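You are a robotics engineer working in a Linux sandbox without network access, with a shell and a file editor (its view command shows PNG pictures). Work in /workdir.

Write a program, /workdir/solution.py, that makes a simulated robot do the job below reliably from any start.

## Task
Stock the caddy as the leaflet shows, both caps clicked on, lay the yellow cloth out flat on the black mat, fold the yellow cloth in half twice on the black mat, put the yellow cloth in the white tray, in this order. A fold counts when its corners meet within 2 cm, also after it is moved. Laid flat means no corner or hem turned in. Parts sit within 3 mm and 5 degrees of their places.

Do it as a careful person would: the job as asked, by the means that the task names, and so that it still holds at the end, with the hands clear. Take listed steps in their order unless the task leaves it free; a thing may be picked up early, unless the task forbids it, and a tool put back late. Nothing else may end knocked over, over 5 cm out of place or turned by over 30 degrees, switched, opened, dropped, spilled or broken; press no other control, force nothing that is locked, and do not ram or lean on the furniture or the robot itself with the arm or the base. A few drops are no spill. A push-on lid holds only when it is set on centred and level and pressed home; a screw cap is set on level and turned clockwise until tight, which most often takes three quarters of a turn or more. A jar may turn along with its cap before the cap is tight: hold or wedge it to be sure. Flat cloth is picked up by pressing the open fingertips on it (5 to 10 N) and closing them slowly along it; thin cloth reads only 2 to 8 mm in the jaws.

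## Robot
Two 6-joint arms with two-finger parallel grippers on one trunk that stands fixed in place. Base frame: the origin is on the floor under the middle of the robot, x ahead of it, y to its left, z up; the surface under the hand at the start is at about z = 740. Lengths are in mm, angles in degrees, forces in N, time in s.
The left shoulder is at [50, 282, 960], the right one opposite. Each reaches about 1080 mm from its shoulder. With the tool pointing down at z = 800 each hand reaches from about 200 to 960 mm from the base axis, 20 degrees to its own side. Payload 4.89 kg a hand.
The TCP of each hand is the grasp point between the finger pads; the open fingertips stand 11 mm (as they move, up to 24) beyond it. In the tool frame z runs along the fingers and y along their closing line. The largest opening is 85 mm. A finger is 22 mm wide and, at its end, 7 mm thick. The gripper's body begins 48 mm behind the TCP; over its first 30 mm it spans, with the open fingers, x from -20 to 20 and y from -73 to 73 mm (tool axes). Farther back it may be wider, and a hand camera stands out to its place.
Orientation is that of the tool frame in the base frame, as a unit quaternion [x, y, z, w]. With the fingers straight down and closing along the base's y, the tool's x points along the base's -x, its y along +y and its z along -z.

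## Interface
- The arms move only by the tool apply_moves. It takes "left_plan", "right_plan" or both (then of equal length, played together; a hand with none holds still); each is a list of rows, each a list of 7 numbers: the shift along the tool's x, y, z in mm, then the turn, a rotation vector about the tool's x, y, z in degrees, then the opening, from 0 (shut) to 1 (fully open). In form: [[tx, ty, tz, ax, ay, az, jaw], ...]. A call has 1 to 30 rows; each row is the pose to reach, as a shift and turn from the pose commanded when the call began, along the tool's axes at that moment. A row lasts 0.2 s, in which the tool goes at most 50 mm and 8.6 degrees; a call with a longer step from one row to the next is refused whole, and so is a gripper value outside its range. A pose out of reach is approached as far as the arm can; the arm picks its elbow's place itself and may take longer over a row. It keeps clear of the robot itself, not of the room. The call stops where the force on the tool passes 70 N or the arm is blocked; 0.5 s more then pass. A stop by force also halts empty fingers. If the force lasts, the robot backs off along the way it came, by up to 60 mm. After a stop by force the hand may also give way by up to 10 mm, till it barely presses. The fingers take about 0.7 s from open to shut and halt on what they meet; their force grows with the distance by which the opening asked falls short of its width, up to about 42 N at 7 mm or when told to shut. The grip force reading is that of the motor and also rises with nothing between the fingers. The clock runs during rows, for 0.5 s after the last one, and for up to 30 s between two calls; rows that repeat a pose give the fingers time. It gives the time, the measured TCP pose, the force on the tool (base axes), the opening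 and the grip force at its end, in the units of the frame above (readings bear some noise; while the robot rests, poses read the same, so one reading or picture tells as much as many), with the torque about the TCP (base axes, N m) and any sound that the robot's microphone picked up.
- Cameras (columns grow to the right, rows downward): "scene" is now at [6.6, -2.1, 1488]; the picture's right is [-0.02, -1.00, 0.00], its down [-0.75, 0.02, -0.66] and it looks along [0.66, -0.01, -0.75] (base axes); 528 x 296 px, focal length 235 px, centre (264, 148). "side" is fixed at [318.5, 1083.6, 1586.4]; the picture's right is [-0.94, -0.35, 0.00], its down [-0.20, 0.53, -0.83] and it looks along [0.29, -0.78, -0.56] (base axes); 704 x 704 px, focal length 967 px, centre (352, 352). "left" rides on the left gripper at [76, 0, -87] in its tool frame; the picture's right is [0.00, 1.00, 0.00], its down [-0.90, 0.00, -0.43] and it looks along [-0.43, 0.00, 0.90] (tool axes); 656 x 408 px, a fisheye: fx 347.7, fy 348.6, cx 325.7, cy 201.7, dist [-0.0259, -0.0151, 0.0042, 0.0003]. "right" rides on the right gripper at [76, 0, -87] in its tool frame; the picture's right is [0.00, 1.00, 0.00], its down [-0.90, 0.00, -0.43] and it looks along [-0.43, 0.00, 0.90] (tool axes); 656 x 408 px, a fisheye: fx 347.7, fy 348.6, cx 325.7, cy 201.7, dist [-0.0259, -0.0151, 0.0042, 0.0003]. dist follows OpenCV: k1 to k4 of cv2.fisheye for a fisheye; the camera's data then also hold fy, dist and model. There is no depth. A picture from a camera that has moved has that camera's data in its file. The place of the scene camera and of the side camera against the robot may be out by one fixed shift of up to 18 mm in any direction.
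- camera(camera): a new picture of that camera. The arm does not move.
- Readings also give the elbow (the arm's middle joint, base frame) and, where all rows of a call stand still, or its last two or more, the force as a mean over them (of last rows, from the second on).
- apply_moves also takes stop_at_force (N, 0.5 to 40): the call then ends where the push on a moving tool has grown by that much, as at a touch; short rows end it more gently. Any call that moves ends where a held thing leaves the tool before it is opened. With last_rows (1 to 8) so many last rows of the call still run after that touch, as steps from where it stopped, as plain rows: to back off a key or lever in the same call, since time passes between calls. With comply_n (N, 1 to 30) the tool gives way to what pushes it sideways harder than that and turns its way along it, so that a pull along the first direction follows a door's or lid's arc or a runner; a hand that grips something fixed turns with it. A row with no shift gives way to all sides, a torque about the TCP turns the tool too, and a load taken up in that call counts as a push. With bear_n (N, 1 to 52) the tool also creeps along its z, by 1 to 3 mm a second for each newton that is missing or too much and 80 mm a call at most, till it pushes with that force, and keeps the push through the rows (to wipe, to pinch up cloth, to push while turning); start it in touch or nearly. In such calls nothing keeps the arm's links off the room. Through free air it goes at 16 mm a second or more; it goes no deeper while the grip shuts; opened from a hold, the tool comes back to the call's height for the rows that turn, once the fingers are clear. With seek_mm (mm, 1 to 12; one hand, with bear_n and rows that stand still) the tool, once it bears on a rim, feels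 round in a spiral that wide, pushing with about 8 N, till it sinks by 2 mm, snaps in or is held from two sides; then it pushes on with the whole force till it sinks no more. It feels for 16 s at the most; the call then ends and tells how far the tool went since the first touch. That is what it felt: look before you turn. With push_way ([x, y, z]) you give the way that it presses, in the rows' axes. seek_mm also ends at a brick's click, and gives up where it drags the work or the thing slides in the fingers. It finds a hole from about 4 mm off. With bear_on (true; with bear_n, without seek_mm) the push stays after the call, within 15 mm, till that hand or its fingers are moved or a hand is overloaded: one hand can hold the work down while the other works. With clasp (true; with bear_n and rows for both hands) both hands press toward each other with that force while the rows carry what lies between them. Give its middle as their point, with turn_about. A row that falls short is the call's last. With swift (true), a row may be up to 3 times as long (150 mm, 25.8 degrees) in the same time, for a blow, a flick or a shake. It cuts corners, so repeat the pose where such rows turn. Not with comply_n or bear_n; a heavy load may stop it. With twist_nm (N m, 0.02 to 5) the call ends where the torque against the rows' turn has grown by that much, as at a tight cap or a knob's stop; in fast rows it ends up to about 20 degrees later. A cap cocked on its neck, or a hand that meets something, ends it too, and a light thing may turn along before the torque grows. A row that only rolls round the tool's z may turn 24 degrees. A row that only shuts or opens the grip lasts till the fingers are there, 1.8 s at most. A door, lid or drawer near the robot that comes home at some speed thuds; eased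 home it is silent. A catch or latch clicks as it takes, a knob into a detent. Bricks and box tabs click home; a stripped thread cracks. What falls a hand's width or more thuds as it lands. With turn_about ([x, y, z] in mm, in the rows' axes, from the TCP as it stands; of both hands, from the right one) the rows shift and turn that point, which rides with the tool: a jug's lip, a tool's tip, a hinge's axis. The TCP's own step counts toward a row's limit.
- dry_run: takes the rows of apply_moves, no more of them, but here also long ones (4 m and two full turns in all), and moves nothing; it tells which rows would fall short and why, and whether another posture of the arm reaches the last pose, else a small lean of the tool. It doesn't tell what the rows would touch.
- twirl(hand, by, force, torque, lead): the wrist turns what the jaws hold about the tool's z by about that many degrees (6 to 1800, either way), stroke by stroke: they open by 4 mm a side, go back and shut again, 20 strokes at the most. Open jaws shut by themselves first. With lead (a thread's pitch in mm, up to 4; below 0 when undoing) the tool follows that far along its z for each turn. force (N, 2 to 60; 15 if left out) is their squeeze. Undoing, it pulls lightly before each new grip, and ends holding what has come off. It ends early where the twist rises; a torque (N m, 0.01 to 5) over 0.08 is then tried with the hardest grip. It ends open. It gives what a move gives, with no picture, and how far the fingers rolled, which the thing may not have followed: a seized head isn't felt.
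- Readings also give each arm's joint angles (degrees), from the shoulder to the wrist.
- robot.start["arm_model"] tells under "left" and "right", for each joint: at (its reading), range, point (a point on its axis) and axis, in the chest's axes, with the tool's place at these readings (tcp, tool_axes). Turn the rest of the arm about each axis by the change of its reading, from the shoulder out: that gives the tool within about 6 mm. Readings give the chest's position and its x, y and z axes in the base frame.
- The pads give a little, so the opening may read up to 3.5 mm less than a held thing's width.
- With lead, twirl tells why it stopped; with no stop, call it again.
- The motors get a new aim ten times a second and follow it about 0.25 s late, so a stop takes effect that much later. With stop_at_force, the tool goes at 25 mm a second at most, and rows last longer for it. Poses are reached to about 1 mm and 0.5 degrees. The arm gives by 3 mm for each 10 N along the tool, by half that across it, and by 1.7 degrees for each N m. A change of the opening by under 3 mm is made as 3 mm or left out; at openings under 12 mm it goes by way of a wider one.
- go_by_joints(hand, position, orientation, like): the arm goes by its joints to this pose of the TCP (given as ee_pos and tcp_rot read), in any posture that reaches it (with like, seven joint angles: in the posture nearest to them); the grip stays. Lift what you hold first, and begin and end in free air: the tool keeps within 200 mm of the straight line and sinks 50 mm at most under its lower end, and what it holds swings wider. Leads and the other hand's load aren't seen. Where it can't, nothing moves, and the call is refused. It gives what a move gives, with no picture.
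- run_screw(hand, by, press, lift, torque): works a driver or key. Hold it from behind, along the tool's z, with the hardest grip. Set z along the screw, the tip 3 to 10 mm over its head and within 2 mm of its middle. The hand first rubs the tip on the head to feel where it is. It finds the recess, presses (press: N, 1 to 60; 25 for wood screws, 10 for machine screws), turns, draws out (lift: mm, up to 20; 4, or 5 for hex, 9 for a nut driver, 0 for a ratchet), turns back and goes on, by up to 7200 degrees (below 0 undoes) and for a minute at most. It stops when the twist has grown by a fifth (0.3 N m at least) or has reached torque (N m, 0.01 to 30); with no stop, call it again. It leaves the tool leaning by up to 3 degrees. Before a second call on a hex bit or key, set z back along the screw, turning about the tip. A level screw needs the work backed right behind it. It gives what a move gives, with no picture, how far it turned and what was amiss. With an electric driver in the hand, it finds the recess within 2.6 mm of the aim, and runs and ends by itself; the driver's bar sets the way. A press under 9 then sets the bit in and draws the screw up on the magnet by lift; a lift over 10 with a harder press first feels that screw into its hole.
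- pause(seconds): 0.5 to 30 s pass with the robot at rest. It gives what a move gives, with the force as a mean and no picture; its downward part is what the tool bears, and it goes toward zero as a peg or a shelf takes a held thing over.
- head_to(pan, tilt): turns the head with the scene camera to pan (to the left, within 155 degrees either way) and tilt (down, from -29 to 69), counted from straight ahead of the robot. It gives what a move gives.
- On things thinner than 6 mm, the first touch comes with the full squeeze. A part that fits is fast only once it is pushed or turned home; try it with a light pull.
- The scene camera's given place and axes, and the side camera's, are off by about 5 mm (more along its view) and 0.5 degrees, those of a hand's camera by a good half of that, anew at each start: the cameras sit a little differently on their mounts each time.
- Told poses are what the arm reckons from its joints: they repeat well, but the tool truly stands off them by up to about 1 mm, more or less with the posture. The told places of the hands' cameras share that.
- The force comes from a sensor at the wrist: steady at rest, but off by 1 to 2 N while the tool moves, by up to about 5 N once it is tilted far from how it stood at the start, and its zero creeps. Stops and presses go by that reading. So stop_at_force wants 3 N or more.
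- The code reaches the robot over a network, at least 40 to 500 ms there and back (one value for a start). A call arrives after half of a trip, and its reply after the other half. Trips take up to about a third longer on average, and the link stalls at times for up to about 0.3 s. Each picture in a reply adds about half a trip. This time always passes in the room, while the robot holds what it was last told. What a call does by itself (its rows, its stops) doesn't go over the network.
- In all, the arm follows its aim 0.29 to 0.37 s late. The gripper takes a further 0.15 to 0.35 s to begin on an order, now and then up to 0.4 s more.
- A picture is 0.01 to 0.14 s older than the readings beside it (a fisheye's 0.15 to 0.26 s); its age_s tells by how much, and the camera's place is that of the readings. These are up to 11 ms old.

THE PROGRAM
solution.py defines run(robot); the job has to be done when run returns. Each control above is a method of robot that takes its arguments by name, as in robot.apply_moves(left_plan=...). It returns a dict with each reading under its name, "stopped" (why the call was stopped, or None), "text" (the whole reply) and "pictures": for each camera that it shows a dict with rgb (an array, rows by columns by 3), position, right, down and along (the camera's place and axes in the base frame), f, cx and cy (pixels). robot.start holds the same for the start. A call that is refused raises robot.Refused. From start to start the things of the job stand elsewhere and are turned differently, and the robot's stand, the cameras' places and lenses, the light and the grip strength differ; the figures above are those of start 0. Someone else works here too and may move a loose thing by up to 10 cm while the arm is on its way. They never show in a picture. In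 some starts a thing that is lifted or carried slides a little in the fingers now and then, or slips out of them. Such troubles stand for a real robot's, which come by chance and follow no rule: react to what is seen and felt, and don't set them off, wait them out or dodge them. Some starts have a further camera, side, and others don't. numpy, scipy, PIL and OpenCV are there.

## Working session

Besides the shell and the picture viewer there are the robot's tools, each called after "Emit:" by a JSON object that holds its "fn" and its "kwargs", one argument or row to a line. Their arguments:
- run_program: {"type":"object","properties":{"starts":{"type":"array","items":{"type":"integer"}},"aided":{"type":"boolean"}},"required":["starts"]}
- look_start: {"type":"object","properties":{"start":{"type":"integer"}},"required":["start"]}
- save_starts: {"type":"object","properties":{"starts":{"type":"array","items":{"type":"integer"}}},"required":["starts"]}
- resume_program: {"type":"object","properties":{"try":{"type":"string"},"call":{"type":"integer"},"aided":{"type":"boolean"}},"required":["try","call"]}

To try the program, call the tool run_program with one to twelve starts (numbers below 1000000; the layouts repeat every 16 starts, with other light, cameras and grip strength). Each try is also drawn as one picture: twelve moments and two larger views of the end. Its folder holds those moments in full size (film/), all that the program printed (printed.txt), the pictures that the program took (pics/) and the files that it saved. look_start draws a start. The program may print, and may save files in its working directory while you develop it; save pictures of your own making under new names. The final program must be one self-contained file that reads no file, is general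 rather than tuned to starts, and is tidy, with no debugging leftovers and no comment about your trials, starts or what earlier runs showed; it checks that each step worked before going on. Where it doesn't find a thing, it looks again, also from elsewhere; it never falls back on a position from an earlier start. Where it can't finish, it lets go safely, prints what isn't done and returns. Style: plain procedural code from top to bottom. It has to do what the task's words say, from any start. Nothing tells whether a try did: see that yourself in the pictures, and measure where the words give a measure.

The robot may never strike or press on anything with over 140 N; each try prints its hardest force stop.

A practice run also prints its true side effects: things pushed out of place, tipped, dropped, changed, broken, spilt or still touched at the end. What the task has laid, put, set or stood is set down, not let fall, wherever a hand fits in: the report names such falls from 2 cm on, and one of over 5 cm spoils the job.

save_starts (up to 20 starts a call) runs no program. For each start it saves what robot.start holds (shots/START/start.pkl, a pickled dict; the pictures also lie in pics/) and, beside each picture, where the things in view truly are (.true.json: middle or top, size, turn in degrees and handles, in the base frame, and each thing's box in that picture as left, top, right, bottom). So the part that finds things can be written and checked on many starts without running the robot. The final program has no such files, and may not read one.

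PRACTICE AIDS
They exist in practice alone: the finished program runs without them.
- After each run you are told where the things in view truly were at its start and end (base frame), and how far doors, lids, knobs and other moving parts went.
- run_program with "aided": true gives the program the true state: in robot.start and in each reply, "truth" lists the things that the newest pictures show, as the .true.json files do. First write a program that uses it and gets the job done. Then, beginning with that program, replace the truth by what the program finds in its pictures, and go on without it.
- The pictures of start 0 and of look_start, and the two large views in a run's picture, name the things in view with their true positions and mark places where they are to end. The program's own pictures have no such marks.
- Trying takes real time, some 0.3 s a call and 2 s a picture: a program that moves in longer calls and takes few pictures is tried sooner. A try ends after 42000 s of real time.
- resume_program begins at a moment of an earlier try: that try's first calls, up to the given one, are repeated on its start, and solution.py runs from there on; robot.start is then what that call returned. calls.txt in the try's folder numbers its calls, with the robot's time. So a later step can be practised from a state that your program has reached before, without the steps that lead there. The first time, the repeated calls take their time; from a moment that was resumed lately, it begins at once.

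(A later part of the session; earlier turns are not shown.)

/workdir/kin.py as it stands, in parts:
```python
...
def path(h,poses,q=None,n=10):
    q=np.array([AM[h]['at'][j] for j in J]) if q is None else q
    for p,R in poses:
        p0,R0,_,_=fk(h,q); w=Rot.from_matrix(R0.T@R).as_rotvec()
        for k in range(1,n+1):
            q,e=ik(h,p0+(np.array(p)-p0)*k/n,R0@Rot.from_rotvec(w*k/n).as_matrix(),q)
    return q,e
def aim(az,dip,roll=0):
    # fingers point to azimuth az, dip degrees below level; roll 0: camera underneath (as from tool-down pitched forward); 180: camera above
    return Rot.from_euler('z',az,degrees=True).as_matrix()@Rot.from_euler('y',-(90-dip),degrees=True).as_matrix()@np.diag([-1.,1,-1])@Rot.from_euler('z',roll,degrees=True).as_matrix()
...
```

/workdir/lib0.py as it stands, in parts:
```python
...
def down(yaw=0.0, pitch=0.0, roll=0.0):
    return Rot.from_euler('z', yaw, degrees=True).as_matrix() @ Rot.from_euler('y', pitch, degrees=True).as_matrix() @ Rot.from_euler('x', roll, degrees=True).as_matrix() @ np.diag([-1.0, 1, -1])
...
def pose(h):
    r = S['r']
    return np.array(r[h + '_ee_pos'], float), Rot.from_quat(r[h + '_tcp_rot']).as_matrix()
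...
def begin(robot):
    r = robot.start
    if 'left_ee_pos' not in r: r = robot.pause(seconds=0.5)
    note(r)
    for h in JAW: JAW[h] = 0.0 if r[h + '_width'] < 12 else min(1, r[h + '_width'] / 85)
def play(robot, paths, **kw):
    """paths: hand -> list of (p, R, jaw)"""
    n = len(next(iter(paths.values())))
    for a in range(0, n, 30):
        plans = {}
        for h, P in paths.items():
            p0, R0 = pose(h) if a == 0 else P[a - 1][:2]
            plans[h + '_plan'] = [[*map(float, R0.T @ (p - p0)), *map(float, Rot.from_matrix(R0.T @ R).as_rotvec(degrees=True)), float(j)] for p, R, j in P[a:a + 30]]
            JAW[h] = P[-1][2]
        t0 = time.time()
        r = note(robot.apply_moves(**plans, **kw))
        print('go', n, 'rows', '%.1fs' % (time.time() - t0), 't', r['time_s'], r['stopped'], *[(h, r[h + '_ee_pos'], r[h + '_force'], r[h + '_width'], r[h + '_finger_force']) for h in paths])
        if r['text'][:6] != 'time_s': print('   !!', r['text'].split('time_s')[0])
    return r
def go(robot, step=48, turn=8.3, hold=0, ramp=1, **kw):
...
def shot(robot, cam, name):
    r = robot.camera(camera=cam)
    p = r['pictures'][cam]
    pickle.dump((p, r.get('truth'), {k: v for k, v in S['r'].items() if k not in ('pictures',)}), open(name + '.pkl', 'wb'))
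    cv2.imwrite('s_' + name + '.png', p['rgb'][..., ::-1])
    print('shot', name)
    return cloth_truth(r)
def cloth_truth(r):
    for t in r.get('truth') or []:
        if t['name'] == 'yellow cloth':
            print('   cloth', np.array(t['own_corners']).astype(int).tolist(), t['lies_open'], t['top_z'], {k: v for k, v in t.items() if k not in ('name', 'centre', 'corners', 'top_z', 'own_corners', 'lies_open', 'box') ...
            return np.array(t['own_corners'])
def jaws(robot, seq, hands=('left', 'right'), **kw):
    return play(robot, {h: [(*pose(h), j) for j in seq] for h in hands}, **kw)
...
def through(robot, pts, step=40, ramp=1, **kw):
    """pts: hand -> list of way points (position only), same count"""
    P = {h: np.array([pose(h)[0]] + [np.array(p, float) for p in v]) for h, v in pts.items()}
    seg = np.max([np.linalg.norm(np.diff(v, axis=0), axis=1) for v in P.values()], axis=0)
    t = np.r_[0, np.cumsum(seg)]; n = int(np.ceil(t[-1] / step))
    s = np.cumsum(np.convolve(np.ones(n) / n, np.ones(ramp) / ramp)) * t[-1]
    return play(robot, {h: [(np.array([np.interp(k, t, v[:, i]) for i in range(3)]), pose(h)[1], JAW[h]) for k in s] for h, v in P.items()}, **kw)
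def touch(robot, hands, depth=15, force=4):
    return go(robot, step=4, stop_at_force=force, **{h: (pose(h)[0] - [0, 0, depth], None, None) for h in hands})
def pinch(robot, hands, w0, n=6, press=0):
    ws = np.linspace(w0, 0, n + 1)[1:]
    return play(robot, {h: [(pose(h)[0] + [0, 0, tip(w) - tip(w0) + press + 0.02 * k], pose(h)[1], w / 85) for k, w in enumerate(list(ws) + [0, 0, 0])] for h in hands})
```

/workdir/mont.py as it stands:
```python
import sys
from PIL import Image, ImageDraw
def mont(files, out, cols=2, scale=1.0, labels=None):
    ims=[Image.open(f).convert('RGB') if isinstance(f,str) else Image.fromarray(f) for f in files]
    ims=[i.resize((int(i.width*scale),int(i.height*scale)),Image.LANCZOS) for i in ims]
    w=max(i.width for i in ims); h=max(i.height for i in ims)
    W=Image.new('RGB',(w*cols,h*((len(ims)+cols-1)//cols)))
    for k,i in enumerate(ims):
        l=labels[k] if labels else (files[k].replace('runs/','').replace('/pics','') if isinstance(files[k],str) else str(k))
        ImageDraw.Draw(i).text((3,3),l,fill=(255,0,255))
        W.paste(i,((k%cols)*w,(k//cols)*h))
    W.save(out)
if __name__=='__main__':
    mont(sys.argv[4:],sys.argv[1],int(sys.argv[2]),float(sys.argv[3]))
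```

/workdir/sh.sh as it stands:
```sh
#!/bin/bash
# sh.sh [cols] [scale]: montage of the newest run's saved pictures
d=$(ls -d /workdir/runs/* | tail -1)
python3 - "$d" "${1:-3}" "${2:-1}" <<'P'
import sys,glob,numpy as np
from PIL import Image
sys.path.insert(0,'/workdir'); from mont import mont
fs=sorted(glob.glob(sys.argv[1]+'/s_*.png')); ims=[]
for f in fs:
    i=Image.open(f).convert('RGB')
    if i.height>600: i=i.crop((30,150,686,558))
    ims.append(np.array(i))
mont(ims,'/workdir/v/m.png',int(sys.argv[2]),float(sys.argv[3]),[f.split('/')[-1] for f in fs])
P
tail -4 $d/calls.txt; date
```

Emit:
{"fn": "resume_program", "kwargs": {
  "try": "005_start0",
  "call": 54,
  "aided": true
}}

```text
start 0: the program ran to its end; ended at 87 s after 15 calls; force stops 0; side effects: polish cloth is still touched; picture: runs/006_start0/film.png
truly, at the start (base frame, mm): cleaning caddy middle [786.0, 333.0, 756.0], turned 168.0 degrees; screen spray middle [548.0, 345.0, 792.0], turned -125.0 degrees; dusting brush middle [615.0, 269.0, 787.0], turned -102.0 degrees; swab tube middle [493.0, 355.0, 773.0], turned 165.0 degrees; spray cap middle [620.0, 320.0, 754.0], turned 44.0 degrees; swab tube top middle [571.0, 399.0, 750.0], turned -161.0 degrees; yellow cloth middle [924.0, -416.0, 759.0], its own corners [[915.0, -433.0, 741.0], [1016.0, -378.0, 741.0], [949.0, -463.0, 773.0], [812.0, -466.0, 741.0]], 23% lying open; black mat top [683.0, -21.0, 742.0], turned -91.0 degrees; white tray top [604.0, -384.0, 744.0], turned -91.0 degrees; white tray middle [604.0, -384.0, 752.0], turned -91.0 degrees; bit packet middle [669.0, -566.0, 748.0], turned -5.0 degrees; pick tin middle [764.0, -568.0, 748.0], turned -91.0 degrees; battery packet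 middle [549.0, -563.0, 748.0], turned 2.0 degrees; teal kit box inner wall middle [641.0, -689.0, 741.0], turned to -0.0 degrees (shut 90.0, open 0.0); teal kit box wall top middle [640.0, -718.0, 741.0], turned to -0.0 degrees (shut 90.0, open 0.0); teal kit box front wall middle [640.0, -747.0, 741.0], turned to -0.0 degrees (shut 90.0, open 0.0)
truly, at the end (base frame, mm): cleaning caddy middle [786.0, 333.0, 756.0], turned 168.0 degrees; screen spray middle [548.0, 345.0, 792.0], turned -125.0 degrees; dusting brush middle [615.0, 269.0, 787.0], turned -102.0 degrees; swab tube middle [493.0, 355.0, 773.0], turned 165.0 degrees; spray cap middle [620.0, 320.0, 754.0], turned 44.0 degrees; swab tube top middle [571.0, 399.0, 750.0], turned -161.0 degrees; yellow cloth middle [652.0, -146.0, 953.0], its own corners [[662.0, -112.0, 1134.0], [681.0, -172.0, 873.0], [652.0, -106.0, 761.0], [675.0, -116.0, 904.0]], 11% lying open; black mat top [683.0, -21.0, 742.0], turned -91.0 degrees; white tray top [604.0, -384.0, 744.0], turned -91.0 degrees; white tray middle [604.0, -384.0, 752.0], turned -91.0 degrees
truly, parts that move: teal kit box inner wall turns from 90 (shut) to 0 (open) degrees: -0 at the start, -0 to -0 on the way, -0 at the end; teal kit box wall top turns from 90 (shut) to 0 (open) degrees: -0 at the start, -0 to -0 on the way, -0 at the end; teal kit box front wall turns from 90 (shut) to 0 (open) degrees: -0 at the start, -0 to -0 on the way, -0 at the end
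go 10 rows 12.0s t 72.8 None ('left', [659.5, -117.3, 1152.3], [0.0, 0.0, -0.3], 1.5, 39.4) ('right', [569.1, -341.7, 1089.8], [0.5, -0.1, -0.5], 85.2, 0.1)
go 17 rows 4.4s t 73.8 None ('left', [660.3, -123.7, 1147.3], [-0.3, 0.6, -0.4], 1.5, 39.4)
go 6 rows 10.6s t 76.0 None ('right', [607.6, -223.0, 1041.8], [0.3, -0.2, 0.2], 42.5, 0.0)
shot a
   cloth [[662, -112, 1134], [679, -171, 873], [647, -108, 761], [672, -117, 903]] 0.11 1156.0 {}
shot b
   cloth [[662, -112, 1134], [684, -172, 874], [656, -105, 761], [675, -116, 904]] 0.11 1155.0 {}
go 6 rows 3.8s t 77.8 None ('right', [607.6, -223.0, 1041.9], [0.0, -0.2, 0.0], 42.5, 0.2)
shot c
   cloth [[662, -112, 1134], [683, -171, 873], [651, -107, 761], [674, -115, 904]] 0.11 1155.0 {}
go 7 rows 3.5s t 79.3 None ('right', [607.6, -223.0, 1041.9], [0.0, 0.1, 0.3], 42.5, 0.0)
go 4 rows 4.2s t 80.7 None ('right', [607.6, -223.1, 1036.7], [0.5, -1.1, -0.1], 42.5, 0.0)
shot d
   cloth [[662, -112, 1134], [681, -172, 873], [652, -106, 761], [675, -116, 904]] 0.11 1156.0 {}
go 9 rows 11.7s t 85.1 None ('right', [607.3, -222.9, 1038.5], [0.1, 0.1, 0.0], 0.0, 33.5)
shot e
   cloth [[662, -112, 1134], [681, -172, 873], [653, -106, 761], [676, -116, 904]] 0.11 1155.0 {}
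go 6 rows 3.7s t 86.5 None ('right', [607.2, -222.9, 1038.5], [0.4, 0.4, -0.2], 0.0, 34.1)
shot f
   cloth [[662, -112, 1134], [681, -172, 873], [649, -107, 761], [674, -116, 904]] 0.11 1155.0 {}
shot g
   cloth [[662, -112, 1134], [681, -172, 873], [650, -106, 761], [674, -116, 904]] 0.11 1156.0 {}
```

```bash
cd /workdir; ./sh.sh 3 0.9
```

```text
66 85.3 s camera
67 86.5 s apply_moves
68 86.8 s camera
69 87.2 s camera
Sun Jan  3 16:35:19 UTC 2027
```

View /workdir/v/m.png

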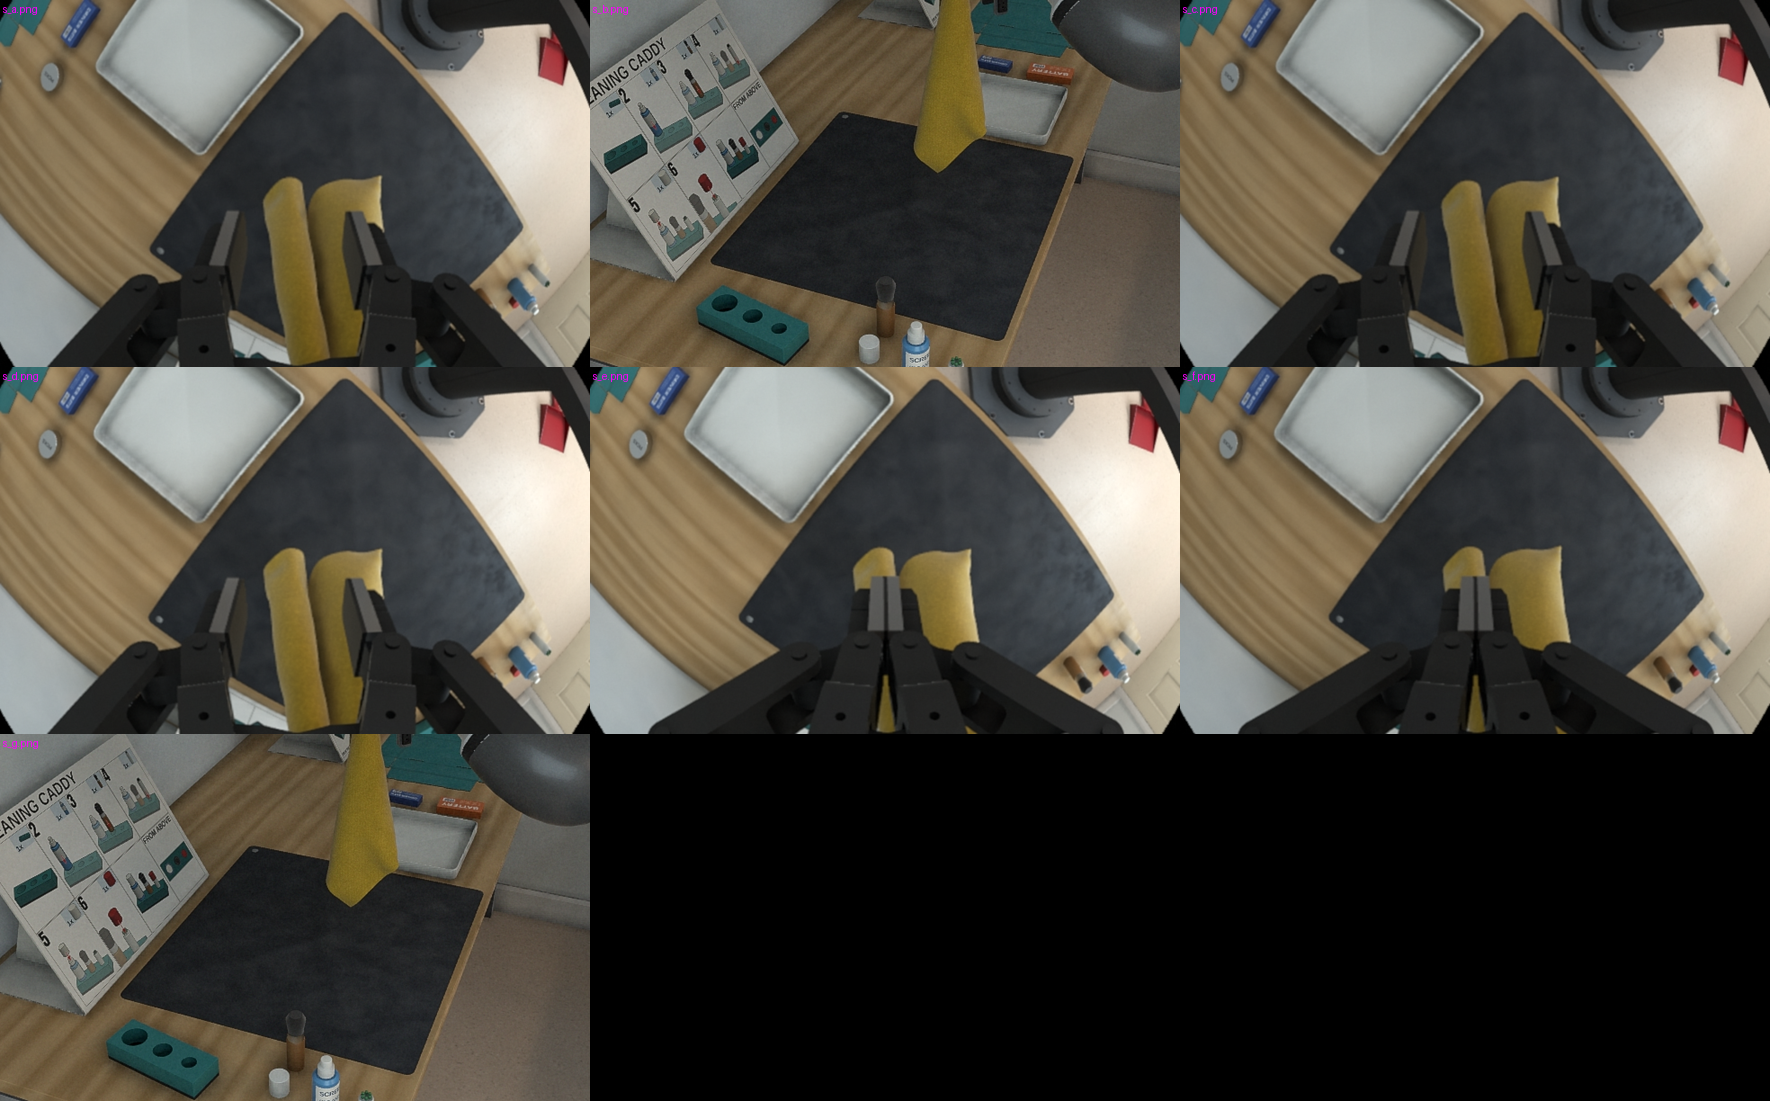

